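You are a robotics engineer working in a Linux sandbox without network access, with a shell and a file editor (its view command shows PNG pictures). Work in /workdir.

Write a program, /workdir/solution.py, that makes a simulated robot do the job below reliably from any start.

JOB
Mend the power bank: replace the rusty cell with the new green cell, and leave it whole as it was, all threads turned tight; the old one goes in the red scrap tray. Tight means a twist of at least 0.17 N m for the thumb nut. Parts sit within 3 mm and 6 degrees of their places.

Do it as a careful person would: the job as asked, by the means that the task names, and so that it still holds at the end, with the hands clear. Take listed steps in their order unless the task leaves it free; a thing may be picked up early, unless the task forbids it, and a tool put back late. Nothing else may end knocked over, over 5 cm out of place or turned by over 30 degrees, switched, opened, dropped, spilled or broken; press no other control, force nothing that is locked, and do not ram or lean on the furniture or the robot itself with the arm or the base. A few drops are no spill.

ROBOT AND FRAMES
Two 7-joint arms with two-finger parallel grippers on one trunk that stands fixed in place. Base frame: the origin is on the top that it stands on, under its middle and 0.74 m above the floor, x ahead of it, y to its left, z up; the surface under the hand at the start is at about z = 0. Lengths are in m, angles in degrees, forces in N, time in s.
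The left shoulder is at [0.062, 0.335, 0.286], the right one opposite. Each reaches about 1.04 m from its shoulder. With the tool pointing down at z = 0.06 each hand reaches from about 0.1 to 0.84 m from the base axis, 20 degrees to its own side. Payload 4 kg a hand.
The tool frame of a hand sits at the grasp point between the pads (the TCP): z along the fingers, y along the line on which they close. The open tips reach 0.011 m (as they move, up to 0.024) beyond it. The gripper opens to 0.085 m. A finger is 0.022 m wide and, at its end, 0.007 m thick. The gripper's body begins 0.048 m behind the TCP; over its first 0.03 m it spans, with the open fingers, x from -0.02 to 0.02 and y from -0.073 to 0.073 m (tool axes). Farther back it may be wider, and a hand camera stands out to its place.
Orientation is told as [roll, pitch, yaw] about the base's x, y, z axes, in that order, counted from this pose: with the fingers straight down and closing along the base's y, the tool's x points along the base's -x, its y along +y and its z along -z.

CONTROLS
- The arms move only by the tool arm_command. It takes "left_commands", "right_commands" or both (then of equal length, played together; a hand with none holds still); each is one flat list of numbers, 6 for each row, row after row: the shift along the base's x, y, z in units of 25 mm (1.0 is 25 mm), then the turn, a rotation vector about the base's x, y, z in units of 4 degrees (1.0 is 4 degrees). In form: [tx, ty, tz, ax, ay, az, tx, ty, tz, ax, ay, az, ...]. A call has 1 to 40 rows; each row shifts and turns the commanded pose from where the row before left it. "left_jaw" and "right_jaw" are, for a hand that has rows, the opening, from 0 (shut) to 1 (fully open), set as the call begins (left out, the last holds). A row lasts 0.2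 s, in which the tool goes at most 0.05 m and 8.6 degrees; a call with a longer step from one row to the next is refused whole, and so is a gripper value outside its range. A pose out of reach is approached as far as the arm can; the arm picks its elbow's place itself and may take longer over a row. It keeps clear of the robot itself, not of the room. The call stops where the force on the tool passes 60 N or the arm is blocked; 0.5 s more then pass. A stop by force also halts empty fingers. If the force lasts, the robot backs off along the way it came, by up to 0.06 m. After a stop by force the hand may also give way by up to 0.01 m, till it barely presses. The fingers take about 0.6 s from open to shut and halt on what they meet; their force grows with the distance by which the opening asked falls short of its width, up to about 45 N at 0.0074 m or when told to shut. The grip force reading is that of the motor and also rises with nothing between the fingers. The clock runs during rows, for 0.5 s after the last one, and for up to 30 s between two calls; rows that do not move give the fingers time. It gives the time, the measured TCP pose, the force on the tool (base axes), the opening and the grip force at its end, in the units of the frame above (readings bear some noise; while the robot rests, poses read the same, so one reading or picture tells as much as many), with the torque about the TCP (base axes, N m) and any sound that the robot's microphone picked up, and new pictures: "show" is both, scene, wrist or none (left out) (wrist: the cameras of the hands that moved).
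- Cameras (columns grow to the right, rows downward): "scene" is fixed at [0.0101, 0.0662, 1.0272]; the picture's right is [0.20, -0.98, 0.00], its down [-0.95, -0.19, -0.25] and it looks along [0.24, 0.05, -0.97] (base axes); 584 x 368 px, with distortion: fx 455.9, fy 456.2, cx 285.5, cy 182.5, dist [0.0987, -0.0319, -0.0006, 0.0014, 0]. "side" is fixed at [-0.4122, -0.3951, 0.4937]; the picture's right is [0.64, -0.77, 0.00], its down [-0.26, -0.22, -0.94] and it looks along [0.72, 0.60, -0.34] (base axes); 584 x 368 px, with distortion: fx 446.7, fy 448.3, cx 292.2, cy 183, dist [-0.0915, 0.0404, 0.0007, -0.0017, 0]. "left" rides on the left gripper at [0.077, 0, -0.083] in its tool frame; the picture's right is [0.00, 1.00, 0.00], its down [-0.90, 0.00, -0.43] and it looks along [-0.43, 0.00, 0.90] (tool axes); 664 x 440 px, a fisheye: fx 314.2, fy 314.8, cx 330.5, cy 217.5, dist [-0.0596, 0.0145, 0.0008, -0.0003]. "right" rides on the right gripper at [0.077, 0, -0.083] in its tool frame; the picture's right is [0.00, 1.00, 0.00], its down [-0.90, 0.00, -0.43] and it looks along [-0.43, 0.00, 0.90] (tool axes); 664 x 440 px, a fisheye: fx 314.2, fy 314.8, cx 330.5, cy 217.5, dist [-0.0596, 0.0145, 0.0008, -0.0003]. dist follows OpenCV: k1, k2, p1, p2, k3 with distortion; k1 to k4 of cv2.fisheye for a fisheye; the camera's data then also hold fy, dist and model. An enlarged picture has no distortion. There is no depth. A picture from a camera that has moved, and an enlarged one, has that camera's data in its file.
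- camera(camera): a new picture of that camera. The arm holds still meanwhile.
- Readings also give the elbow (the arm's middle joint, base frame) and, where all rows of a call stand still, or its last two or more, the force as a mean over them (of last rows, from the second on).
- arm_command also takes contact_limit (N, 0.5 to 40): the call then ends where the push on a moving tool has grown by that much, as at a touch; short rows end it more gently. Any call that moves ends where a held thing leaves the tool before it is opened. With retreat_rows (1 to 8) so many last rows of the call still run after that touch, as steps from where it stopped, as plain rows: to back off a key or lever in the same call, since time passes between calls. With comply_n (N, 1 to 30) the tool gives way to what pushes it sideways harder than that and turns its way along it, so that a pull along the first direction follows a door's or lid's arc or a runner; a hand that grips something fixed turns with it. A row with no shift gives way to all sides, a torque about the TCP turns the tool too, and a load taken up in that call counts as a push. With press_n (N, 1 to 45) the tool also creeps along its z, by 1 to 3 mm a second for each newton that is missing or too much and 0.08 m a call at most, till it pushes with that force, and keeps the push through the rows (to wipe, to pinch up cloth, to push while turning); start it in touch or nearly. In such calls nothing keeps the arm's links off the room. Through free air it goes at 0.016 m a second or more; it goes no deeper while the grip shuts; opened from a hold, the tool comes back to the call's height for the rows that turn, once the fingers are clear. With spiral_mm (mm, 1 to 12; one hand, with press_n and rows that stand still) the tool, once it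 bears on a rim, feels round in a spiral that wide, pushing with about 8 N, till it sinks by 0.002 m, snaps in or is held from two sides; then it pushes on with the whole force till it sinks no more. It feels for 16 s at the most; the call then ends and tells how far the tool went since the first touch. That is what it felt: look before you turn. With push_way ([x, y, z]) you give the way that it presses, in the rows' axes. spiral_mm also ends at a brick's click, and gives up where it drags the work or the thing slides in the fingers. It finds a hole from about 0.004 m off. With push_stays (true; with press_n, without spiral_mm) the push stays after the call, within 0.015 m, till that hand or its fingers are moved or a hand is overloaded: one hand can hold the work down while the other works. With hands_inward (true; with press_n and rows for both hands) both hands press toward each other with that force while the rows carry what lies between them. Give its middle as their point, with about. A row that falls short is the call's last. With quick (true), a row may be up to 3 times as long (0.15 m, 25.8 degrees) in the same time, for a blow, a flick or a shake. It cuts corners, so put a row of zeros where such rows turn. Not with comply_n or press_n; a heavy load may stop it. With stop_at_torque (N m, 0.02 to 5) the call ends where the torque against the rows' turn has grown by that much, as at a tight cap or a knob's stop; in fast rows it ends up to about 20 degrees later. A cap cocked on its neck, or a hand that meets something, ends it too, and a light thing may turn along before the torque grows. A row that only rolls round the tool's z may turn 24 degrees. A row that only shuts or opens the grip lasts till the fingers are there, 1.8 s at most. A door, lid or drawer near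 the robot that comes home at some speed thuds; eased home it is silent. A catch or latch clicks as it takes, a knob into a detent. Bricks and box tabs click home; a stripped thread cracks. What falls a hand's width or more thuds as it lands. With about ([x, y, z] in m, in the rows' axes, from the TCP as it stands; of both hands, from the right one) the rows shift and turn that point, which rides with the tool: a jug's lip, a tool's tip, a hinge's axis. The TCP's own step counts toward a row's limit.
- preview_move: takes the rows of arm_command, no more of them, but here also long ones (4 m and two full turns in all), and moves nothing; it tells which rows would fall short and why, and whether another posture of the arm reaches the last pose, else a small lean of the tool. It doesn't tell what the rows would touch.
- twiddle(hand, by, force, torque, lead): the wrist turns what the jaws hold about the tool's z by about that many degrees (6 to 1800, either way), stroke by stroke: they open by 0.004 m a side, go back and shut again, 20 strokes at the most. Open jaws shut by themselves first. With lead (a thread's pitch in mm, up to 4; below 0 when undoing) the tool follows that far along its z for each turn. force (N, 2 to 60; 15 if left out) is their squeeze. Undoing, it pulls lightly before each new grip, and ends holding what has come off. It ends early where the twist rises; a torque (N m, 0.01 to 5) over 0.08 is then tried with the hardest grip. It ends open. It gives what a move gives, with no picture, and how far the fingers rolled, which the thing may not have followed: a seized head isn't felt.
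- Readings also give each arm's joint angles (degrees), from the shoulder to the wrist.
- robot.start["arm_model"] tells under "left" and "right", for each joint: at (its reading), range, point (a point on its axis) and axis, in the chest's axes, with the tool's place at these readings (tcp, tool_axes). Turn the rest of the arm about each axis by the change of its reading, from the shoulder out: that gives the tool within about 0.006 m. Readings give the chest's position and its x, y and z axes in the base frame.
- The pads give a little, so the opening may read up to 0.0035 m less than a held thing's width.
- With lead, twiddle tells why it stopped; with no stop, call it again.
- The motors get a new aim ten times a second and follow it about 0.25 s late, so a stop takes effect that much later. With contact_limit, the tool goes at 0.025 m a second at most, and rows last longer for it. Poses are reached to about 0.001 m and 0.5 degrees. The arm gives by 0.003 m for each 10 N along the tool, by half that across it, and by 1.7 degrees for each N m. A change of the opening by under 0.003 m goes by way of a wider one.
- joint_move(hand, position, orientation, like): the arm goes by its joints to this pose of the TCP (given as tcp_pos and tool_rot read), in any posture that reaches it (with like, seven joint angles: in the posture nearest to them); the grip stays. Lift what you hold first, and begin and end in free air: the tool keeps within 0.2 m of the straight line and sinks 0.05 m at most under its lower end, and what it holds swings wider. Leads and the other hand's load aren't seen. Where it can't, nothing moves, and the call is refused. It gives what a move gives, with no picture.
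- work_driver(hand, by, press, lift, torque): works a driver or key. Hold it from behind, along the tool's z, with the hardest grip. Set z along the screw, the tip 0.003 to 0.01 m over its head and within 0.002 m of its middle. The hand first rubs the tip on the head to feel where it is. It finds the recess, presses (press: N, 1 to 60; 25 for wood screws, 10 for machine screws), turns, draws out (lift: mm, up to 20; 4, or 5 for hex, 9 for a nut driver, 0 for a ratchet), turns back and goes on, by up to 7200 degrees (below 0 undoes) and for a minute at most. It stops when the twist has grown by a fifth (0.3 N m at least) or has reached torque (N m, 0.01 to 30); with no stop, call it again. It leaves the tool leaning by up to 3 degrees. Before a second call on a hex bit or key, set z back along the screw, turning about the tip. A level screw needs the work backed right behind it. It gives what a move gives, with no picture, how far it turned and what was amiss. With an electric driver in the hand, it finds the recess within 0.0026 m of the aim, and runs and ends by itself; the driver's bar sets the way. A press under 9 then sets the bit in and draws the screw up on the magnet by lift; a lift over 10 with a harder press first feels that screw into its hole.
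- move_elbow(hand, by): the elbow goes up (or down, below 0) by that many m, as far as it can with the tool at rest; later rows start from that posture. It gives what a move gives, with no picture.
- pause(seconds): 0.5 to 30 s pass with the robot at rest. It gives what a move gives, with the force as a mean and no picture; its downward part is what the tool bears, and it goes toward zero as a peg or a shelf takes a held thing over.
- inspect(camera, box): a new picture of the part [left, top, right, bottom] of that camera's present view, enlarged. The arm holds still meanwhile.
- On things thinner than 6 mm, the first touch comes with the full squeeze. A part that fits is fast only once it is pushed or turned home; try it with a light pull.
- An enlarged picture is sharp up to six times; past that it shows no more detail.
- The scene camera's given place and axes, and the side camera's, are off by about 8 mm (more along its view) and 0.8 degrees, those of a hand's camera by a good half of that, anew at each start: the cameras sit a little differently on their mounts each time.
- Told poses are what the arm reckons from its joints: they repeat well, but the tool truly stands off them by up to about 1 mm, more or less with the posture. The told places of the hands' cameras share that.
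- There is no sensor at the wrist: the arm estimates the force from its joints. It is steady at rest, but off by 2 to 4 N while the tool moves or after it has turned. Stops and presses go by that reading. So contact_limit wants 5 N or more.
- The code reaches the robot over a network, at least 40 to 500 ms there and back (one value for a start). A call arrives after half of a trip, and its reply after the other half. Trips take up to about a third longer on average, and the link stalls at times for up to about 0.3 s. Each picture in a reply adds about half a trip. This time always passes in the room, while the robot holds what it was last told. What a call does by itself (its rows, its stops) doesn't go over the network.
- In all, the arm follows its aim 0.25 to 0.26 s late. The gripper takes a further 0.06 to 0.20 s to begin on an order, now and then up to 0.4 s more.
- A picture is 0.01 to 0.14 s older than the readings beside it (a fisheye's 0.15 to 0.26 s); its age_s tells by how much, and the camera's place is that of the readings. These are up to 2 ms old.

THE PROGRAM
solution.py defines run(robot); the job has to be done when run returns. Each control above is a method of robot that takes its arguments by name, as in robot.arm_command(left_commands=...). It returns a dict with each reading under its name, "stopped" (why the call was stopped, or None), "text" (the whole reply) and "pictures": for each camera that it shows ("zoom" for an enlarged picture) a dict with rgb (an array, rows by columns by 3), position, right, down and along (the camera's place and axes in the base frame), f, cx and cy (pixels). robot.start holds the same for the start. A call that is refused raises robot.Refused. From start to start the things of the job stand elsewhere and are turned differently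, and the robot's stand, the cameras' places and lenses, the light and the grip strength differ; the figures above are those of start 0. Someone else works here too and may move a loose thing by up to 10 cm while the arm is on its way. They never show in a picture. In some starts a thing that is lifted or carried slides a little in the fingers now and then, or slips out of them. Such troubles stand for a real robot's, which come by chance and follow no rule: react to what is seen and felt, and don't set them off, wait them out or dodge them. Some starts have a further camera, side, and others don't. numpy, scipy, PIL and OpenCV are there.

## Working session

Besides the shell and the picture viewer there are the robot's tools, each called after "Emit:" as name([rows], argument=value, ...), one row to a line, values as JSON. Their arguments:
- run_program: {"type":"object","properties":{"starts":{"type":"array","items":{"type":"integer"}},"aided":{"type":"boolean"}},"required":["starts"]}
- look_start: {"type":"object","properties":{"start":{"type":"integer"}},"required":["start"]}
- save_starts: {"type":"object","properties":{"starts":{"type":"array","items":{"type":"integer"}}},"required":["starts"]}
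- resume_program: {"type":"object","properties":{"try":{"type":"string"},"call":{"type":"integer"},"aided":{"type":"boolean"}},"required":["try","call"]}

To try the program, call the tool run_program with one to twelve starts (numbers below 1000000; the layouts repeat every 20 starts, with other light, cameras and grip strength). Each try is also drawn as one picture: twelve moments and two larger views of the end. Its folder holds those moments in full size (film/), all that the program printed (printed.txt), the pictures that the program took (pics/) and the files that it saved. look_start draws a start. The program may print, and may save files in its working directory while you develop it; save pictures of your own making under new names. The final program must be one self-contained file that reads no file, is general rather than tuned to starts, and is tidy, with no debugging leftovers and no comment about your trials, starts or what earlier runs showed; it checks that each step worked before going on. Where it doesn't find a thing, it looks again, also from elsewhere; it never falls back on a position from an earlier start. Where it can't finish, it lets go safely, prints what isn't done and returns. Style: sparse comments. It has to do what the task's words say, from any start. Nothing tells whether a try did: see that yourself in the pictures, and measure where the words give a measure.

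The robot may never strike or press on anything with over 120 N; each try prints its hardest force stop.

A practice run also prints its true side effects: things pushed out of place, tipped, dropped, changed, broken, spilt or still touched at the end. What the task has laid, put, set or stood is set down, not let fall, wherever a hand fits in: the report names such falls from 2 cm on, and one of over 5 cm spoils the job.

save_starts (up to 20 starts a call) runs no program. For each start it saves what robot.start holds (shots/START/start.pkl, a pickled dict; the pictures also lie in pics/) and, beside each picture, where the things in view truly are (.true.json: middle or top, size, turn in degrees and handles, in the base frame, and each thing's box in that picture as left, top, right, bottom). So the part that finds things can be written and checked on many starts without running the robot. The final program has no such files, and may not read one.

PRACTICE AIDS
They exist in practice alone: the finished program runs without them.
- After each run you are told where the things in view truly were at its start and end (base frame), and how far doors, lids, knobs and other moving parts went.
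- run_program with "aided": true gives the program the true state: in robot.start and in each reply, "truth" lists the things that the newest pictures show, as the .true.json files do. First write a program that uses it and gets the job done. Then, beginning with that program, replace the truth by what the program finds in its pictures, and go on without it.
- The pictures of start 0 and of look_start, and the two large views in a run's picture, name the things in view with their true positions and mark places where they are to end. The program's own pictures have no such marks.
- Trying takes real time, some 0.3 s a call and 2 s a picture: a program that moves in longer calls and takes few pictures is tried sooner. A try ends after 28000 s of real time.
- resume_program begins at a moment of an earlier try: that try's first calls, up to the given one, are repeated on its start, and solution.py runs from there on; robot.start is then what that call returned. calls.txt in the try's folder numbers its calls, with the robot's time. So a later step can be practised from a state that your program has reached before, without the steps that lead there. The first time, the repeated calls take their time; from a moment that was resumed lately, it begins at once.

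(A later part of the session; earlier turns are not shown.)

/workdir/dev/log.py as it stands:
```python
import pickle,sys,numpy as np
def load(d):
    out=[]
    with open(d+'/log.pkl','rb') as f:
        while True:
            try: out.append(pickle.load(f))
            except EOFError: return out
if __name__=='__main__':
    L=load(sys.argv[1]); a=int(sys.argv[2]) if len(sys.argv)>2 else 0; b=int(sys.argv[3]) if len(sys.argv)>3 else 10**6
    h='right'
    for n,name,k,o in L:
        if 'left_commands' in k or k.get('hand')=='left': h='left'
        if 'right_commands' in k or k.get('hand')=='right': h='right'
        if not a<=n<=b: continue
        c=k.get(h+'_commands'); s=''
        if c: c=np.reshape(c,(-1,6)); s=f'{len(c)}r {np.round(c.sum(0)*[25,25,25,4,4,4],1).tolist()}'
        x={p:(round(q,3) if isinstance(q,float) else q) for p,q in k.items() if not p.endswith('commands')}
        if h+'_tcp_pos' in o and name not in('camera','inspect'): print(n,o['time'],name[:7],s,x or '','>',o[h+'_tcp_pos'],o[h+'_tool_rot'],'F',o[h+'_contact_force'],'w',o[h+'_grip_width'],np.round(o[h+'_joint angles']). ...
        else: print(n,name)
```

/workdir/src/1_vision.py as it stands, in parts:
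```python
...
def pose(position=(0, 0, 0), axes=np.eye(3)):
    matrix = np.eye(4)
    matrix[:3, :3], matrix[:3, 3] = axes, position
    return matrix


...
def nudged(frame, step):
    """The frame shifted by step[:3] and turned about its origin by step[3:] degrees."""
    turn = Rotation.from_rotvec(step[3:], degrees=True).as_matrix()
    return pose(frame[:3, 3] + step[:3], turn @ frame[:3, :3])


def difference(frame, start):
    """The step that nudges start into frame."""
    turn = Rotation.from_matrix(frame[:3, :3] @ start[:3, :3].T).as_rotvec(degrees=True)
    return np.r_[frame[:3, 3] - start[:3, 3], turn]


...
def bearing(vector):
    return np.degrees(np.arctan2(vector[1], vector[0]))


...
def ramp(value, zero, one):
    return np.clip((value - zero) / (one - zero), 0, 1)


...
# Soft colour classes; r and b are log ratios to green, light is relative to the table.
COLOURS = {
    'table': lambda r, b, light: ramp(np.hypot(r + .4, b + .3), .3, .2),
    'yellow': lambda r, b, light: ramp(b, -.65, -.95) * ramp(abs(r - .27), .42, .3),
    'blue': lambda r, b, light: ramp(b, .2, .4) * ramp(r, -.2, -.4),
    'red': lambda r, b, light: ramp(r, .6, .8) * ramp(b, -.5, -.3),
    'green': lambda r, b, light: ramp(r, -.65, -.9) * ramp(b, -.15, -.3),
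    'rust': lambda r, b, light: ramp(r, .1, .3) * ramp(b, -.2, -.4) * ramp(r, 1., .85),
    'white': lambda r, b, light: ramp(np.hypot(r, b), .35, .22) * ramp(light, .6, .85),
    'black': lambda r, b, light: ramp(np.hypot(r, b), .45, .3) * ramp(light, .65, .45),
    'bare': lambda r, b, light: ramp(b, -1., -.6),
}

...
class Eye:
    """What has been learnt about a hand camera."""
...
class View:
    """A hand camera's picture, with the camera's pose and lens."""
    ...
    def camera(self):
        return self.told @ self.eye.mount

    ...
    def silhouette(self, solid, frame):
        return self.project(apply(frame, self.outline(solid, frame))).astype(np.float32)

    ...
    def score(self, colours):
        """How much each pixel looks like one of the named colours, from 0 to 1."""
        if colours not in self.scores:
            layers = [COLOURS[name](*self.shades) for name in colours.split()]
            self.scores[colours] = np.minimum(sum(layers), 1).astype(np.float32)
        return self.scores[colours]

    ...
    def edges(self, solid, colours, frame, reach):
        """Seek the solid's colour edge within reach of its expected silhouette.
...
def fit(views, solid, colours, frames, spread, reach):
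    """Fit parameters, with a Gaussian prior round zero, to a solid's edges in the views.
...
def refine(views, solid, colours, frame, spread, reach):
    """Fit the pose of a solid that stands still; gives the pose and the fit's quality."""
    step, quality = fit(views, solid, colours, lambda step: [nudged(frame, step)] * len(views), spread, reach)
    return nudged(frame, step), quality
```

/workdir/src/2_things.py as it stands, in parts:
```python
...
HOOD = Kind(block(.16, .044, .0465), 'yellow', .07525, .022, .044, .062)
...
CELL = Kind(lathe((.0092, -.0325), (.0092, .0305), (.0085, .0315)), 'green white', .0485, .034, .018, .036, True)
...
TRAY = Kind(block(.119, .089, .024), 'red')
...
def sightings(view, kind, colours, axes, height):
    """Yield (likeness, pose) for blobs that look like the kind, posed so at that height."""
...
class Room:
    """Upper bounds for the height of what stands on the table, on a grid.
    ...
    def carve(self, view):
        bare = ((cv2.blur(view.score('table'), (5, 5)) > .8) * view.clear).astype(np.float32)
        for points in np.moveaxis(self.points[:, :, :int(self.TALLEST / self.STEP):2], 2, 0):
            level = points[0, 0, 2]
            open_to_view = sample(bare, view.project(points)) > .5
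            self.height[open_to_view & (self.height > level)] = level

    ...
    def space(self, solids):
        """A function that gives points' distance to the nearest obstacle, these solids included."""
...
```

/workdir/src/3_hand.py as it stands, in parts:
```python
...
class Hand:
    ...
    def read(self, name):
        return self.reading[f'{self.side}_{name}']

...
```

Emit:
run_program(starts=[0,3,12,14,15,17], aided=true)

```text
start 0: the program ran to its end; ended at 64 s after 43 calls; force stops 0; side effects: none; picture: runs/014_start0/film.png
truly, at the start (base frame, m): green cell middle [0.159, 0.293, 0.033], turned -106.0 degrees; yellow hood middle [0.228, 0.06, 0.075], turned -90.0 degrees; thumb nut middle [0.228, 0.128, 0.105], turned -90.0 degrees; thumb nut middle [0.228, -0.008, 0.105], turned -90.0 degrees; scrap top [0.368, 0.116, 0.004], turned -95.0 degrees; leaflet middle [0.583, -0.055, 0.133], turned -99.0 degrees; magnifying glass middle [0.618, 0.48, 0.009], turned -65.0 degrees; red scrap tray middle [0.368, 0.116, 0.012], turned -95.0 degrees; power bank middle [0.212, 0.06, 0.056], turned -90.0 degrees; white key middle [0.309, 0.608, 0.007], turned -73.0 degrees; orange key middle [0.248, 0.607, 0.007], turned -85.0 degrees; white key middle [0.189, 0.609, 0.007], turned -77.0 degrees
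truly, at the end (base frame, m): green cell middle [0.159, 0.293, 0.033], turned -106.0 degrees; yellow hood middle [0.228, 0.06, 0.075], turned -90.0 degrees; thumb nut middle [0.228, 0.128, 0.105], turned -90.0 degrees; thumb nut middle [0.228, -0.008, 0.105], turned -90.0 degrees; scrap top [0.368, 0.116, 0.004], turned -95.0 degrees; power bank middle [0.212, 0.06, 0.056], turned -90.0 degrees; red scrap tray middle [0.368, 0.116, 0.012], turned -95.0 degrees; leaflet middle [0.583, -0.055, 0.133], turned -99.0 degrees

start 3: the program ran to its end; ended at 63 s after 45 calls; force stops 0; side effects: none; picture: runs/014_start3/film.png
truly, at the start (base frame, m): green cell middle [0.353, 0.054, 0.033], turned -60.0 degrees; yellow hood middle [0.228, 0.06, 0.075], turned -90.0 degrees; thumb nut middle [0.228, 0.128, 0.105], turned -90.0 degrees; thumb nut middle [0.228, -0.008, 0.105], turned -90.0 degrees; scrap top [0.318, -0.19, 0.004], turned -90.0 degrees; leaflet middle [0.587, 0.03, 0.133], turned -93.0 degrees; ring binder middle [0.588, -0.49, 0.159], turned -90.0 degrees; red scrap tray middle [0.318, -0.19, 0.012], turned -90.0 degrees; power bank middle [0.212, 0.06, 0.056], turned -90.0 degrees; magnifying glass middle [0.618, 0.48, 0.009], turned -65.0 degrees
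truly, at the end (base frame, m): green cell middle [0.353, 0.054, 0.033], turned -60.0 degrees; yellow hood middle [0.228, 0.06, 0.075], turned -90.0 degrees; thumb nut middle [0.228, 0.128, 0.105], turned -90.0 degrees; thumb nut middle [0.228, -0.008, 0.105], turned -90.0 degrees; scrap top [0.318, -0.19, 0.004], turned -90.0 degrees; power bank middle [0.212, 0.06, 0.056], turned -90.0 degrees; red scrap tray middle [0.318, -0.19, 0.012], turned -90.0 degrees; leaflet middle [0.587, 0.03, 0.133], turned -93.0 degrees

start 12: the program ran to its end; ended at 55 s after 41 calls; force stops 0; side effects: none; picture: runs/014_start12/film.png
truly, at the start (base frame, m): green cell middle [0.35, 0.151, 0.033], turned -163.0 degrees; yellow hood middle [0.204, 0.093, 0.075], turned -135.0 degrees; thumb nut middle [0.252, 0.141, 0.105], turned -135.0 degrees; thumb nut middle [0.156, 0.045, 0.105], turned -135.0 degrees; scrap top [0.091, -0.147, 0.004], turned -135.0 degrees; leaflet middle [0.427, -0.016, 0.133], turned -132.0 degrees; power bank middle [0.192, 0.105, 0.056], turned -135.0 degrees; white key middle [0.564, 0.509, 0.007], turned -122.0 degrees; orange key middle [0.605, 0.466, 0.007], turned -130.0 degrees; white key middle [0.649, 0.424, 0.007], turned -118.0 degrees; red scrap tray middle [0.091, -0.147, 0.012], turned -135.0 degrees
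truly, at the end (base frame, m): green cell middle [0.35, 0.151, 0.033], turned -163.0 degrees; yellow hood middle [0.204, 0.093, 0.075], turned -135.0 degrees; thumb nut middle [0.252, 0.141, 0.105], turned -135.0 degrees; thumb nut middle [0.156, 0.045, 0.105], turned -135.0 degrees; scrap top [0.091, -0.147, 0.004], turned -135.0 degrees; power bank middle [0.192, 0.105, 0.056], turned -135.0 degrees; leaflet middle [0.427, -0.016, 0.133], turned -132.0 degrees; red scrap tray middle [0.091, -0.147, 0.012], turned -135.0 degrees

start 14: the program ran to its end; ended at 73 s after 45 calls; force stops 0; side effects: none; picture: runs/014_start14/film.png
truly, at the start (base frame, m): green cell middle [0.172, 0.2, 0.033], turned -50.0 degrees; yellow hood middle [0.178, -0.09, 0.075], turned -90.0 degrees; thumb nut middle [0.178, -0.022, 0.105], turned -90.0 degrees; thumb nut middle [0.178, -0.158, 0.105], turned -90.0 degrees; scrap top [0.268, -0.34, 0.004], turned -90.0 degrees; ring binder middle [0.538, -0.64, 0.159], turned -90.0 degrees; leaflet middle [0.487, -0.213, 0.133], turned -103.0 degrees; red scrap tray middle [0.268, -0.34, 0.012], turned -90.0 degrees
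truly, at the end (base frame, m): green cell middle [0.172, 0.2, 0.033], turned -50.0 degrees; yellow hood middle [0.178, -0.09, 0.075], turned -90.0 degrees; thumb nut middle [0.178, -0.022, 0.105], turned -90.0 degrees; thumb nut middle [0.178, -0.158, 0.105], turned -90.0 degrees; scrap top [0.268, -0.34, 0.004], turned -90.0 degrees; power bank middle [0.162, -0.09, 0.056], turned -90.0 degrees; red scrap tray middle [0.268, -0.34, 0.012], turned -90.0 degrees; leaflet middle [0.487, -0.213, 0.133], turned -103.0 degrees

start 15: the program ran to its end; ended at 61 s after 45 calls; force stops 0; side effects: none; picture: runs/014_start15/film.png
truly, at the start (base frame, m): green cell middle [0.416, -0.131, 0.033], turned 174.0 degrees; yellow hood middle [0.228, -0.04, 0.075], turned -90.0 degrees; thumb nut middle [0.228, 0.028, 0.105], turned -90.0 degrees; thumb nut middle [0.228, -0.108, 0.105], turned -90.0 degrees; scrap top [0.318, -0.29, 0.004], turned -90.0 degrees; leaflet middle [0.549, 0.01, 0.133], turned -89.0 degrees; ring binder middle [0.588, -0.59, 0.159], turned -90.0 degrees; red scrap tray middle [0.318, -0.29, 0.012], turned -90.0 degrees; power bank middle [0.212, -0.04, 0.056], turned -90.0 degrees
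truly, at the end (base frame, m): green cell middle [0.416, -0.131, 0.033], turned 174.0 degrees; yellow hood middle [0.228, -0.04, 0.075], turned -90.0 degrees; thumb nut middle [0.228, 0.028, 0.105], turned -90.0 degrees; thumb nut middle [0.228, -0.108, 0.105], turned -90.0 degrees; scrap top [0.318, -0.29, 0.004], turned -90.0 degrees; power bank middle [0.212, -0.04, 0.056], turned -90.0 degrees; red scrap tray middle [0.318, -0.29, 0.012], turned -90.0 degrees; leaflet middle [0.549, 0.01, 0.133], turned -89.0 degrees

start 17: the program ran to its end; ended at 63 s after 41 calls; force stops 0; side effects: none; picture: runs/014_start17/film.png
truly, at the start (base frame, m): green cell middle [0.091, -0.032, 0.033], turned 177.0 degrees; yellow hood middle [0.228, -0.04, 0.075], turned -90.0 degrees; thumb nut middle [0.228, 0.028, 0.105], turned -90.0 degrees; thumb nut middle [0.228, -0.108, 0.105], turned -90.0 degrees; scrap top [0.269, -0.199, 0.004], turned 13.0 degrees; leaflet middle [0.568, -0.168, 0.133], turned -107.0 degrees; ring binder middle [0.588, -0.59, 0.159], turned -90.0 degrees; red scrap tray middle [0.269, -0.199, 0.012], turned 13.0 degrees; magnifying glass middle [0.618, 0.38, 0.009], turned -65.0 degrees; power bank middle [0.212, -0.04, 0.056], turned -90.0 degrees
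truly, at the end (base frame, m): green cell middle [0.091, -0.032, 0.033], turned 177.0 degrees; yellow hood middle [0.228, -0.04, 0.075], turned -90.0 degrees; thumb nut middle [0.228, 0.028, 0.105], turned -90.0 degrees; thumb nut middle [0.228, -0.108, 0.105], turned -90.0 degrees; scrap top [0.269, -0.199, 0.004], turned 13.0 degrees; power bank middle [0.212, -0.04, 0.056], turned -90.0 degrees; red scrap tray middle [0.269, -0.199, 0.012], turned 13.0 degrees; leaflet middle [0.568, -0.168, 0.133], turned -107.0 degrees
```

```bash
cd /workdir; cat runs/014_start3/out.txt | cut -c1-900; for s in 0 12 14 15 17; do echo == $s; grep -v "^-\?[0-9]* \[" runs/014_start$s/out.txt | grep -v "^\[" | cut -c1-150 | tail -14; done
```

```text
parked [0.0217, 0.5412, 0.4398] [-82.9, -13.7, 12.2, 93.5, 2.7, 100.1, -4.9] [0.042, 0.233, 0.6951] 10.9
[0.3298, -0.1802, 0.39] [-0.1, 0.2, 180.0] [-0.6, -0.1, -29.1, 91.4, 0.0, 88.5, -28.5] 18.2
[0.36, 0.0006, 0.39] [-0.2, -0.3, -180.0] [24.1, 22.4, -37.9, 67.9, 13.2, 94.0, -58.9] 21.0
[0.2703, 0.16, 0.3901] [0.3, -0.1, 180.0] [53.2, 35.8, -34.2, 45.8, 19.7, 102.9, -77.6] 23.6
['stopped', 'text', 'taken', 'truth', 'pictures']
1.36 [0.22  0.066 0.075] 90
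1.32 [0.22  0.063 0.075] 90
1.23 [0.219 0.062 0.075] 90
0.84 [-0.077  0.755  0.075] 110
0.8 [-0.087 -0.103  0.075] 100
0.79 [-0.09   0.122  0.075] 70
0.48 [-0.169  0.545  0.075] 120
-110 [-0.4 -0.2 -0.3 -0.1  0.1  0.1] [51.9, 22.4, -28.3, 88.6, 10.9, 72.0, -123.6] 28.2
-110 [ 0.3  0.3  0.2 -0.2  0.1  0.1] [49.0, 27.6, -27.0, 101.2, 14.8, 55.0, -123.7] 30.2
-55 [-0.2 -0.1 -0.2 -0.   0.1 -0.3] [42.0, 29.2, -42.0, 104.2, 23.2, 55.6, -80.9] 32.8
-55 [-0.3  0.2  0.  -0.   0.1 -0.3] [36.6, 24.5, -45.8, 90.3, 18.1, 72.9, -72.4] 34.8
0 [ 0.6 -1.1  0.7  0.2  0.1  0.4] [21.3, 22.6, -63.7, 99.1, 21.1, 71.5, -21.5] 37.4
0 [-0.4  0.1 -1.1 -0.1  0.1 -0.2] [33.0, 35.8, -53.9, 100.9, 32.8, 60.6, -30.8] 39.1
55 [-0.1  0.   0.4  0.3 -0.1  0. ] [21.9, 41.4, -69.0, 104.0, 42.8, 65.5, 17.5] 41.7
55 [-0.2  0.1  0.2 -0.2 -0.   0. ] [24.8, 36.4, -73.6, 89.8, 35.3, 80.7, 21.7] 43.7
110 [ 1.  -0.1  0.2  0.1 -0.  -0.3] [20.5, 47.0, -87.4, 87.9, 46.9, 89.4, 70.7] 46.3
110 [-0.2  0.4  0.   0.1 -0.   0.2] [24.2, 52.4, -81.2, 100.7, 53.7, 76.4, 60.8] 48.2
fine 3 [ 0.5 -0.1 -0.7  0.   0.   0. ]
fine 3 [ 1.  -0.3  0.   0.   0.   0. ]
fine 3 [-0.4 -0.2  0.5  0.1 -0.   0. ]
fine 3 [-0.4 -0.7  0.   0.   0.   0. ]
{'stopped': None, 'text': 'right hand would fall short: row 1 (row 1: joint 4 at its end (1 is at the shoulder); short by 0.01 m and 0.0 degrees; no clear posture reaches the last pose from here; it does with the tool turned by [-15.0, 0.0, 0.0] degrees about the base axes)', 'right hand would fall short': 'row 1 (row 1: joint 4 at its end (1 is at the shoulder); short by 0.01 m and 0.0 degrees; no clear posture reaches the last pose from here; it does with the tool turned by [-15.0, 0.0, 0.0] degrees about the base axes)', 'truth': [{'name': 'green cell', 'centre': [0.353, 0.054, 0.033], 'size':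 [0.018, 0.018, 0.065], 'yaw': -60.0, 'tilt': 0, 'foot_top_z': [0.0, 0.065]}, {'name': 'yellow hood', 'centre': [0.228, 0.06, 0.075], 'size': [0.16, 0.044, 0.046], 'yaw': -90.0, 'tilt': 0, 'foot_top_z': [0.052, 0.099]}, {'name': 'thumb nut', 'centre': [0.228, 0.128, 0.105], 'size': [0.025, 0.025,
== 0
parked [0.0251, 0.5414, 0.4399] [-7.2, -32.1, 42.2, 94.5, 22.6, 109.1, -47.5] [-0.1591, 0.3089, 0.644] 10.3
1.3 [0.224 0.056 0.075] 90
1.27 [0.225 0.048 0.075] 90
1.22 [0.221 0.055 0.075] 90
0.82 [-0.08  -0.108  0.075] 100
0.77 [-0.082  0.113  0.075] 70
0.76 [-0.081  0.728  0.075] 90
fine 3 [-0.8  1.1 -0.1  0.   0.   0. ]
fine 1 [ 0.2 -0.2 -0.1  0.   0.   0. ]
fine 3 [0.8 0.3 0.9 0.  0.  0. ]
fine 3 [ 0.3 -0.1  0.3  0.   0.   0. ]
{'stopped': None, 'text': 'right hand would fall short: row 1 (row 1: joint 4 at its end (1 is at the shoulder); short by 0.019 m and 0.0 degrees; no 
== 12
parked [0.0283, 0.5342, 0.4391] [-2.2, -35.0, 40.6, 95.1, 23.6, 111.2, -54.2] [-0.178, 0.3282, 0.6329] 10.5
1.31 [0.205 0.091 0.075] 50
1.29 [0.206 0.094 0.075] 50
1.26 [0.205 0.1   0.075] 50
fine 1 [ 0.1 -0.1  0.2 -0.1 -0.  -0. ]
fine 3 [ 0.2 -0.1  0.9  0.1  0.   0. ]
fine 2 [ 0.   0.3 -0.2  0.   0.   0. ]
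fine 2 [ 0.1 -0.1 -0.2  0.   0.   0. ]
{'stopped': None, 'text': 'every row is in reach', 'every row is in reach': '', 'truth': [{'name': 'green cell', 'centre': [0.35, 0.151, 0.033], 'size
== 14
parked [0.0269, 0.5407, 0.4388] [-3.3, -34.0, 42.0, 94.6, 23.5, 110.2, -51.5] [-0.1719, 0.3241, 0.637] 10.9
1.32 [ 0.19  -0.088  0.075] 90
1.28 [ 0.188 -0.091  0.075] 90
1.25 [ 0.187 -0.085  0.075] 90
0.86 [-0.099 -0.109  0.075] 100
0.85 [-0.101  0.099  0.075] 90
0.75 [-0.102  0.742  0.075] 100
0.52 [-0.136  0.783  0.075] 70
fine 3 [-0.1   0.7   0.3   0.24 -0.44  0.  ]
fine 3 [0.2 0.6 0.9 0.  0.  0. ]
fine 3 [-0.3 -0.2  0.4  0.   0.   0. ]
fine 3 [-0.1 -0.3  0.1  0.   0.   0. ]
{'stopped': None, 'text': 'right hand would fall short: row 1 (row 1: joint 4 at its end (1 is at the shoulder); short by 0.146 m and 0.0 degrees; no 
== 15
parked [0.0265, 0.5409, 0.4406] [-15.3, -28.2, 42.2, 94.2, 19.4, 106.7, -40.3] [-0.13, 0.285, 0.6587] 10.4
1.31 [ 0.225 -0.045  0.075] 90
1.24 [ 0.224 -0.047  0.075] 90
1.2 [ 0.224 -0.039  0.075] 90
0.78 [-0.081  0.71   0.075] 90
0.75 [-0.087 -0.11   0.075] 120
0.68 [-0.085  0.106  0.075] 80
fine 3 [-0.3  0.3 -0.1  0.   0.   0. ]
fine 3 [ 0.2 -0.4  0.8  0.   0.   0. ]
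fine 3 [ 0.2   0.2   0.2  -0.02 -0.1  -0.  ]
fine 3 [ 0.4 -0.5 -0.3  0.   0.   0. ]
{'stopped': None, 'text': 'right hand would fall short: row 1 (row 1: joint 4 at its end (1 is at the shoulder); short by 0.094 m and 0.0 degrees; no 
== 17
parked [0.0248, 0.5421, 0.4397] [-35.8, -21.2, 37.9, 94.2, 12.8, 102.5, -25.5] [-0.0639, 0.249, 0.6803] 11.1
1.27 [ 0.228 -0.037  0.075] 90
1.25 [ 0.229 -0.035  0.075] 90
1.08 [ 0.226 -0.034  0.075] 90
0.8 [-0.064  0.747  0.075] 110
0.79 [-0.081 -0.103  0.075] 100
0.75 [-0.079  0.112  0.075] 80
0.51 [-0.154  0.501  0.075] 130
fine 3 [-0.6 -0.5  0.2  0.   0.   0. ]
fine 1 [0.3 0.1 0.  0.  0.  0. ]
fine 1 [ 0.   0.2 -0.1  0.   0.   0. ]
fine 3 [ 0.7 -0.2 -0.   0.   0.   0. ]
{'stopped': None, 'text': 'right hand would fall short: row 1 (row 1: joint 4 at its end (1 is at the shoulder); short by 0.087 m and 0.0 degrees; no 
```

```bash
cd /workdir && cat > dev/vt.py <<'E'
import sys,pickle,json,numpy as np,cv2,time,glob
sys.path.insert(0,'/workdir/dev')
from log import load
for _f in sorted(glob.glob('/workdir/src/[123]_*.py')): exec(open(_f).read())
MOUNT=pose([.077,0,-.083],np.column_stack([[0,1,0],[-.9008,0,-.4343],[-.4343,0,.9008]]))
def mk(path,eye,w):
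    c=pickle.load(open(path,'rb'))
    told=pose(c['position'],np.column_stack([c[k] for k in('right','down','along')]))
    return View(c,eye,told@inv(MOUNT),w)
def shots(d):
    "n -> (picture, tool, opening, truth)"
    out={}; last=None
    for n,name,k,o in load(d):
        if 'right_tcp_pos' in o: last=o
        if name in('camera','inspect'):
            h=k['camera']; (c,p),=o['pictures'].items()
            if h not in('left','right'): continue
            f=glob.glob(f'{d}/pics/{n:03d}_{c}.png')
            if not f: continue
            p=dict(p); p['rgb']=cv2.imread(f[0])[...,::-1]
            tool=pose(last[h+'_tcp_pos'],Rotation.from_euler('xyz',last[h+'_tool_rot'],degrees=True).as_matrix()@np.diag([-1,1,-1.]))
            out[n]=(p,tool,last[h+'_grip_width'],o.get('truth'))
    return out
def views(d,eye):
    return {n:View(p,eye,t,w) for n,(p,t,w,_) in shots(d).items()}
def show(v,polys=(),scale=1,mask=True):
    im=np.clip(v.rgb*1.3,0,255).astype(np.uint8)[...,::-1].copy()
    im=cv2.resize(im,None,fx=scale,fy=scale)
    cs,_=cv2.findContours(cv2.resize(v.clear,None,fx=scale,fy=scale,interpolation=0),cv2.RETR_LIST,cv2.CHAIN_APPROX_NONE)
    if mask: cv2.drawContours(im,cs,-1,(255,0,255),1)
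    for p in polys:
        for q in p: cv2.circle(im,tuple(np.round((np.array(q)+.5)*scale*16-8).astype(int)),16,(0,0,255),-1,shift=4)
    return im
def grid(ims,cols,path,w=None):
    h=max(i.shape[0] for i in ims); W=max(i.shape[1] for i in ims)
    ims=[cv2.copyMakeBorder(i,0,h-i.shape[0],0,W-i.shape[1],0) for i in ims]
    while len(ims)%cols: ims.append(ims[0]*0)
    g=np.vstack([np.hstack(ims[i:i+cols]) for i in range(0,len(ims),cols)])
    if w: g=cv2.resize(g,None,fx=w/g.shape[1],fy=w/g.shape[1],interpolation=cv2.INTER_AREA)
    cv2.imwrite(path,g)
np.set_printoptions(suppress=True,linewidth=200)
E
cat > /tmp/t3.py <<'E'
exec(open('/workdir/dev/vt.py').read())
def calib(vs,eye,H,reach):
    m0=eye.mount
    def frames(s):
        m=nudged(m0,s[:6]); h=nudged(H,s[6:])
        return [v.camera@inv(v.told@m)@h for v in vs]
    s,q=fit(vs,HOOD.solid,'yellow',frames,[.007,.007,.008,.6,.6,.6,.015,.015,0,0,0,6],reach)
    eye.mount=nudged(m0,s[:6]); return nudged(H,s[6:]),q
for st in (0,3,12,14,15,17):
    d=f'runs/014_start{st}'; eye=Eye(); V=list(views(d,eye).values())
    V=V[:3]+V[4:]
    tr=[t for t in load(d)[0][3]['truth'] if t['name']=='yellow hood'][0]
    H0=max([s for v in V[:3] for s in sightings(v,HOOD,'yellow',np.eye(3),HOOD.seat)],key=lambda s:s[0])[1]
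    print(st,tr['centre'],tr['yaw'],np.round(eye.table))
    for name,idx in ('all',range(3,13)),('A',(3,4,8,11,12)),('B',(4,6,8,10,12)),('C',(4,7,12)):
        eye.mount=pose(); H=H0; t=time.time(); use=V[:3]
        H,q=calib(use,eye,H,.02)
        for i in idx:
            use=use+[V[i]]; H,q=calib(use,eye,H,.025)
        H,q=calib(use,eye,H,.004)
        c=MOUNT@eye.mount
        print(f'  {name:3}',np.round((c[:3,3]-MOUNT[:3,3])*1e3,2),np.round(difference(eye.mount,pose())[3:],2),np.round(H[:2,3]*1e3,2),round(bearing(H[:,0]),2),np.round(q,1)if name=='all' else '',round(time.time()-t,1))
        if name=='all':
            print('      per view',*[np.round(difference(refine([v],HOOD.solid,'yellow',H,[.002,.002,0,0,0,1],.003)[0],H)[:2]*1e3,1) for v in V[3:]])
E
python3 /tmp/t3.py
```

```text
0 [0.228, 0.06, 0.075] -90.0 [ 81. 104.  79.]Traceback (most recent call last):
  File "/tmp/t3.py", line 19, in <module>
    use=use+[V[i]]; H,q=calib(use,eye,H,.025)
             ~^^^
IndexError: list index out of range
```

```bash
cd /workdir && ls runs/014_start0/pics | tr '\n' ' '; python3 dev/log.py runs/014_start0 | grep camera | tr '\n' ' '; cat runs/014_start0/pics/$(ls runs/014_start0/pics | grep json | tail -1)
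```

```text
000_left.json 000_left.png 000_right.json 000_right.png 000_scene.json 000_scene.png 000_side.json 000_side.png 008_right.json 008_right.png 010_right.json 010_right.png 013_right.json 013_right.png 014_right.json 014_right.png 018_right.json 018_right.png 020_right.json 020_right.png 022_right.json 022_right.png 025_right.json 025_right.png 027_right.json 027_right.png 030_right.json 030_right.png 032_right.json 032_right.png 034_right.json 034_right.png 037_right.json 037_right.png 039_right.json 039_right.png 6 camera 8 camera 10 camera 11 camera 14 camera 16 camera 18 camera 20 camera 22 camera 24 camera 26 camera 28 camera 30 camera 32 camera {"position": [0.1469, 0.0603, 0.2534], "right": [0.0465, 0.9989, 0.0031], "down": [0.9025, -0.0434, 0.4285], "along": [0.4282, -0.0171, -0.9036], "f": 314.2, "cx": 330.5, "cy": 217.5, "fy": 314.8, "dist": [-0.0596, 0.0145, 0.0008, -0.0003], "model": "fisheye", "age_s": 0.185}
```

```bash
cd /workdir && head -12 runs/014_start0/calls.txt; python3 - <<'E'
s=open('dev/vt.py').read()
s=s.replace("    out={}; last=None\n","    out={}; last=None; files=iter(sorted((f for f in glob.glob(d+'/pics/*.png') if '/000_' not in f),key=lambda f:int(f.split('/')[-1].split('_')[0])))\n")
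s=s.replace("""            if h not in('left','right'): continue
            f=glob.glob(f'{d}/pics/{n:03d}_{c}.png')
            if not f: continue
""","""            f=[next(files)]
            if h not in('left','right'): continue
""")
open('dev/vt.py','w').write(s)
E
python3 /tmp/t3.py
```

```text
1 1.7 s arm_command
2 7.0 s arm_command
3 10.3 s arm_command
4 11.7 s arm_command
5 17.4 s arm_command
6 17.6 s camera
7 20.4 s arm_command
8 20.6 s camera
9 23.2 s arm_command
10 23.4 s camera
11 23.6 s camera
12 26.3 s arm_command
0 [0.228, 0.06, 0.075] -90.0 [ 81. 104.  79.]
  all [ 1.53 -3.64  3.44] [ 0.22 -0.14 -0.35] [227.6   60.91] 90.0 [0.8 0.8 0.9 0.5 0.8 0.6 0.8 0.8 0.9 0.7 0.8 0.8 0.9] 3.9
      per view [-0.7 -0.6] [0.  0.1] [ 0.1 -0.2] [-0.1 -0. ] [-0.2  0.4] [0.  0.5] [ 0.1 -0.1] [0.2 0.1] [-0.1 -0.1] [ 0.1 -0. ]
  A   [ 1.41 -3.52  3.81] [ 0.21 -0.18 -0.41] [227.62  61.05] 90.04  1.1
  B   [ 1.52 -3.62  3.66] [ 0.21 -0.14 -0.38] [227.65  61.01] 90.03  1.2
  C   [ 1.82 -3.44  3.62] [ 0.15 -0.14 -0.35] [227.59  60.93] 90.01  0.6
3 [0.228, 0.06, 0.075] -90.0 [ 74. 100.  81.]
  all [ 3.12  4.39 12.73] [ 0.1   0.03 -0.22] [228.75  59.92] 90.03 [0.8 0.8 0.8 0.6 0.7 0.6 0.8 0.8 0.9 0.7 0.7 0.8 0.9] 3.5
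      per view [-0.3  0. ] [-0.2  0.1] [0.1 0.1] [0.3 0. ] [0.  0.3] [-0.1  0.4] [0.  0.3] [ 0.  -0.2] [ 0.2 -0.4] [-0.  -0.2]
  A   [ 3.4   4.1  12.67] [ 0.06  0.11 -0.2 ] [228.69  59.87] 90.08  1.1
  B   [ 3.25  4.25 13.12] [ 0.03  0.05 -0.18] [228.69  59.9 ] 90.02  1.7
  C   [ 3.34  4.07 12.87] [ 0.04  0.1  -0.21] [228.7   59.94] 90.01  1.0
12 [0.204, 0.093, 0.075] -135.0 [71. 96. 79.]
  all [-0.35  2.12 -4.77] [0.17 0.07 0.6 ] [203.83  93.97] 44.91 [0.8 0.8 0.7 0.5 0.8 0.5 0.5 0.8 0.7 0.8 0.9 0.7 0.9] 3.7
      per view [-2.4  0. ] [-0.2 -0.5] [-0.6  0.2] [-0.2  1.3] [0.3 0.3] [ 0.5 -0.3] [-0.1  0.1] [0.  0.2] [ 0.1 -0.3] [0.1 0.1]
  A   [-0.81  1.9  -5.05] [0.34 0.09 0.27] [203.89  93.74] 45.24  1.3
  B   [-0.09  1.47 -4.9 ] [0.11 0.22 0.42] [203.78  93.77] 45.15  1.4
  C   [-0.5   2.41 -5.13] [0.2  0.05 0.41] [203.84  93.98] 45.14  0.9
14 [0.178, -0.09, 0.075] -90.0 [ 88. 114.  91.]
  all [-7.15 -2.98  6.18] [-0.46  0.09  0.26] [178.54 -88.86] 90.01 [0.8 0.8 0.9 0.5 0.8 0.7 0.8 0.8 0.7 0.8 0.9 0.6 0.8] 3.8
      per view [-0.7 -0.7] [-0.2 -0. ] [ 0.  -0.2] [0.1 0.3] [0.1 0. ] [-0. -0.] [-0.1  0.1] [ 0.1 -0.2] [ 0.7 -0.9] [-0.1 -0.2]
  A   [-6.88 -3.56  5.83] [-0.46  0.24  0.3 ] [178.49 -89.  ] 90.04  1.1
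  B   [-6.89 -3.5   6.2 ] [-0.53  0.19  0.23] [178.47 -88.88] 90.06  1.6
  C   [-6.9  -3.96  6.02] [-0.52  0.3   0.25] [178.46 -88.99] 90.06  0.9
15 [0.228, -0.04, 0.075] -90.0 [ 78. 103.  87.]
  all [ 4.74 -0.33  2.24] [-0.11 -0.42  0.3 ] [228.76 -40.77] 89.98 [0.8 0.8 0.9 0.5 0.6 0.7 0.8 0.8 0.6 0.9 0.7 0.8 0.9] 3.8
      per view [-0.6 -0.2] [0.2 0.1] [ 0.  -0.1] [-0.1 -0. ] [-0.1 -0. ] [-0.7  0.5] [0.2 0.1] [ 0.4 -0. ] [-0.1  0. ] [-0.1  0. ]
  A   [ 4.79 -0.17  2.19] [-0.13 -0.45  0.31] [228.72 -40.73] 89.98  1.3
  B   [ 4.77 -0.11  2.14] [-0.11 -0.46  0.33] [228.77 -40.8 ] 89.97  1.2
  C   [ 4.64 -0.24  2.31] [-0.11 -0.42  0.34] [228.81 -40.71] 89.97  0.7
17 [0.228, -0.04, 0.075] -90.0 [ 81. 110.  88.]
  all [-1.36  2.74  5.77] [ 0.09  0.16 -0.23] [229.24 -40.37] 89.84 [0.8 0.8 0.9 0.6 0.7 0.6 0.8 0.8 0.6 0.8 0.8 0.7 0.9] 3.5
      per view [-0.1 -0.3] [-0.   0.1] [ 0.  -0.5] [-0.1 -0. ] [-0.1 -0.1] [-0.1  0.1] [-0.   0.1] [0.5 0.1] [ 0.4 -0.9] [-0.1 -0.1]
  A   [-1.14  2.36  5.79] [ 0.04  0.27 -0.23] [229.21 -40.37] 89.89  1.3
  B   [-1.1   2.68  5.68] [ 0.04  0.16 -0.25] [229.21 -40.28] 89.86  1.6
  C   [-1.08  2.23  5.71] [ 0.02  0.3  -0.23] [229.21 -40.39] 89.86  0.9
```

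```bash
cd /workdir && cat >> dev/vt.py <<'E'
def calib(vs,eye,H,reach):
    m0=eye.mount
    def frames(s):
        m=nudged(m0,s[:6]); h=nudged(H,s[6:])
        return [v.camera@inv(v.told@m)@h for v in vs]
    s,q=fit(vs,HOOD.solid,'yellow',frames,[.007,.007,.008,.6,.6,.6,.015,.015,0,0,0,6],reach)
    eye.mount=nudged(m0,s[:6]); return nudged(H,s[6:]),q
def detail(v,solid,col,F,scale=3,pad=14,reach=.002,score=False):
    pts,edge,nrm,vis=v.edges(solid,col,F,reach); sil=v.silhouette(solid,F)
    x0,y0=np.maximum(sil.min(0)-pad,0).astype(int); x1,y1=(sil.max(0)+pad).astype(int)
    src=np.clip(v.rgb*1.4,0,255).astype(np.uint8)[...,::-1] if not score else cv2.cvtColor((v.score(col)*200).astype(np.uint8),cv2.COLOR_GRAY2BGR)
    im=cv2.resize(src[y0:y1,x0:x1],None,fx=scale,fy=scale,interpolation=cv2.INTER_LINEAR)
    for P,c in (sil,(0,0,255)),(edge,(255,255,0)):
        for q in P: cv2.circle(im,tuple(np.round((q-[x0,y0]+.5)*scale*16-8).astype(int)),20,c,-1,shift=4)
    return im
E
cat > /tmp/t4.py <<'E'
exec(open('/workdir/dev/vt.py').read())
d='runs/014_start12'; eye=Eye(); V=list(views(d,eye).values()); V=V[:3]+V[4:]
H=max([s for v in V[:3] for s in sightings(v,HOOD,'yellow',np.eye(3),HOOD.seat)],key=lambda s:s[0])[1]
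for i in range(3,14): H,q=calib(V[:i],eye,H,.02)
grid([detail(V[i],HOOD.solid,'yellow',H,2.5,score=sc) for sc in (0,1) for i in (3,5,6)],3,'pics/m1.png')
E
python3 /tmp/t4.py
```

```text
(no output)
```

View /workdir/pics/m1.png

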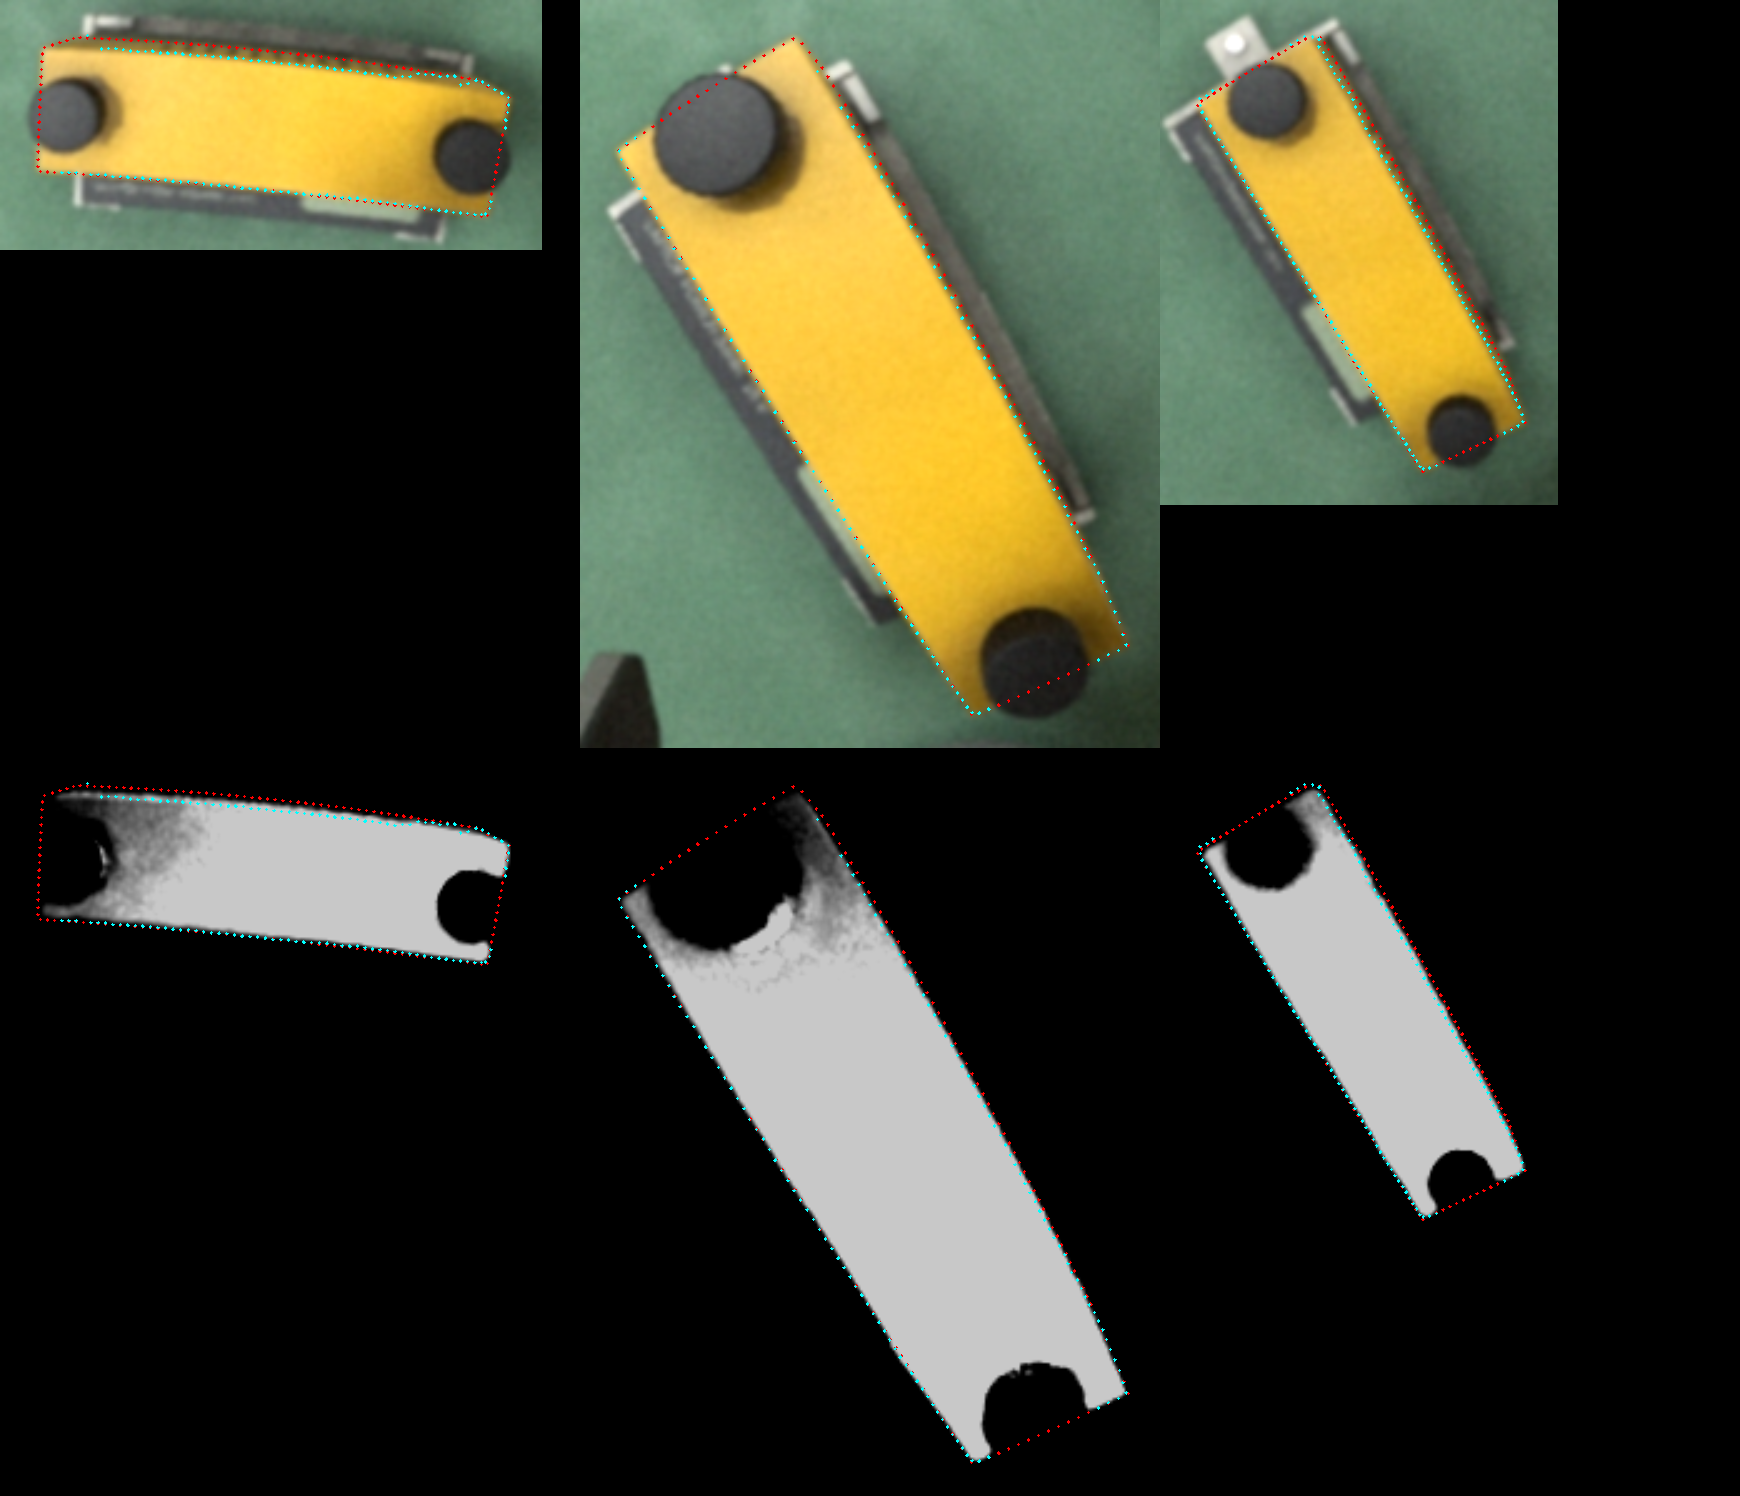

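```bash
cd /workdir && python3 - <<'E'
s=open('src/1_vision.py').read()
a=s.index("COLOURS = {"); b=s.index("}\n",a)
s=s[:a]+"""COLOURS = {
    'table': lambda r, b, light: ramp(np.hypot(r + .4, b + .3), .3, .2),
    'yellow': lambda r, b, light: ramp(b, -.3, -.5) * ramp(r, -.15, 0) * ramp(r + b / 3, .25, .15),
    'blue': lambda r, b, light: ramp(b, .15, .3) * ramp(r, -.15, -.3),
    'red': lambda r, b, light: ramp(r, .35, .55) * ramp(b, -.45, -.3),
    'green': lambda r, b, light: ramp(r, -.6, -.8) * ramp(b, -.15, -.3),
    'rust': lambda r, b, light: ramp(r, .1, .3) * ramp(b, -.15, -.3),
    'white': lambda r, b, light: ramp(np.hypot(r, b), .35, .22) * ramp(light, .6, .85),
    'black': lambda r, b, light: ramp(np.hypot(r, b), .4, .25) * ramp(light, 1., .7),
    'bare': lambda r, b, light: ramp(b, -.7, -.35),
"""+s[b:]
open('src/1_vision.py','w').write(s)
E
cat >> dev/vt.py <<'E'
PAL=dict(table=(60,90,60),yellow=(0,220,255),blue=(255,80,0),red=(0,0,255),green=(0,255,0),white=(255,255,255),black=(200,0,200))
def classes(v):
    im=np.zeros(v.rgb.shape,np.uint8)
    for k,c in PAL.items(): im[(v.score(k)>.5)&(v.clear>0)]=c
    return im
def hmap(room,s=4):
    im=cv2.applyColorMap((room.height/.34*255).astype(np.uint8),cv2.COLORMAP_JET); im[room.height==0]=(60,60,60)
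    return cv2.resize(im[::-1,::-1],None,fx=s,fy=s,interpolation=0)
E
cat > /tmp/t4.py <<'E'
exec(open('/workdir/dev/vt.py').read())
ims=[]
for st in (0,12,15,17):
    d=f'runs/014_start{st}'; eye=Eye(); V=list(views(d,eye).values()); V=V[:3]+V[4:]
    H=max([s for v in V[:3] for s in sightings(v,HOOD,'yellow',np.eye(3),HOOD.seat)],key=lambda s:s[0])[1]
    for i in range(3,9): H,q=calib(V[:i],eye,H,.02)
    room=Room(); t=time.time()
    for v in V[:3]+V[3::2]: room.carve(v)
    t1=time.time(); room.space([]); print(st,'carve',round(t1-t,2),'space',round(time.time()-t1,2))
    for kind,col,z in (CELL,'green',.0325),(TRAY,'red',.012):
        t=time.time(); c=sorted([s for v in V[:3] for s in sightings(v,kind,col,np.eye(3),z)],key=lambda s:-s[0])[:6]
        for s,f in c:
            g,q=refine(V[:3],kind.solid,kind.colours,f,[.01,.01,.001,0,0,0 if kind.round else 10],.01)
            print('  ',col,round(s,2),np.round(g[:3,3],3),round(bearing(g[:,0])),np.round(q,1))
    ims+=[show(V[2],mask=False),classes(V[2]),hmap(room)]
grid(ims,3,'pics/m1.png',1800)
E
python3 /tmp/t4.py
```

```text
0 carve 0.35 space 0.09
   green 1.06 [0.158 0.295 0.033] 0 [0.9 1.  0.9]
   green 1.05 [0.158 0.295 0.033] 0 [0.9 1.  0.9]
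   red 1.43 [0.368 0.116 0.012] 85 [0.5 0.9 0.9]
   red 1.42 [0.368 0.116 0.012] 85 [0.5 0.9 0.9]
   red 1.37 [0.368 0.116 0.012] 85 [0.5 0.9 0.9]
12 carve 0.28 space 0.08
   green 0.98 [0.349 0.152 0.033] 0 [0.9 0.9 1. ]
   red 1.39 [ 0.09  -0.148  0.012] 45 [0.6 0.9 0.5]
   red 1.35 [ 0.09  -0.148  0.012] 45 [0.6 0.8 0.5]
   red 1.06 [ 0.09  -0.148  0.012] 45 [0.6 0.9 0.5]
15 carve 0.33 space 0.09
   green 1.07 [ 0.417 -0.132  0.032] 0 [0.6 0.8 0.9]
   red 1.45 [ 0.319 -0.293  0.011] 90 [0.9 0.9 0.7]
   red 1.4 [ 0.319 -0.293  0.011] 90 [0.9 0.9 0.7]
   red 1.38 [ 0.319 -0.293  0.011] 90 [0.9 0.9 0.7]
17 carve 0.24 space 0.06
   green 1.04 [ 0.092 -0.032  0.033] 0 [1.  0.9 1. ]
   green 1.03 [ 0.092 -0.032  0.033] 0 [1.  0.9 1. ]
   green 0.97 [ 0.092 -0.032  0.033] 0 [1.  0.9 1. ]
   red 1.42 [ 0.269 -0.201  0.012] 12 [0.8 0.7 0.7]
   red 1.39 [ 0.269 -0.201  0.012] 12 [0.8 0.7 0.7]
   red 1.3 [ 0.269 -0.201  0.012] 12 [0.8 0.7 0.7]
```

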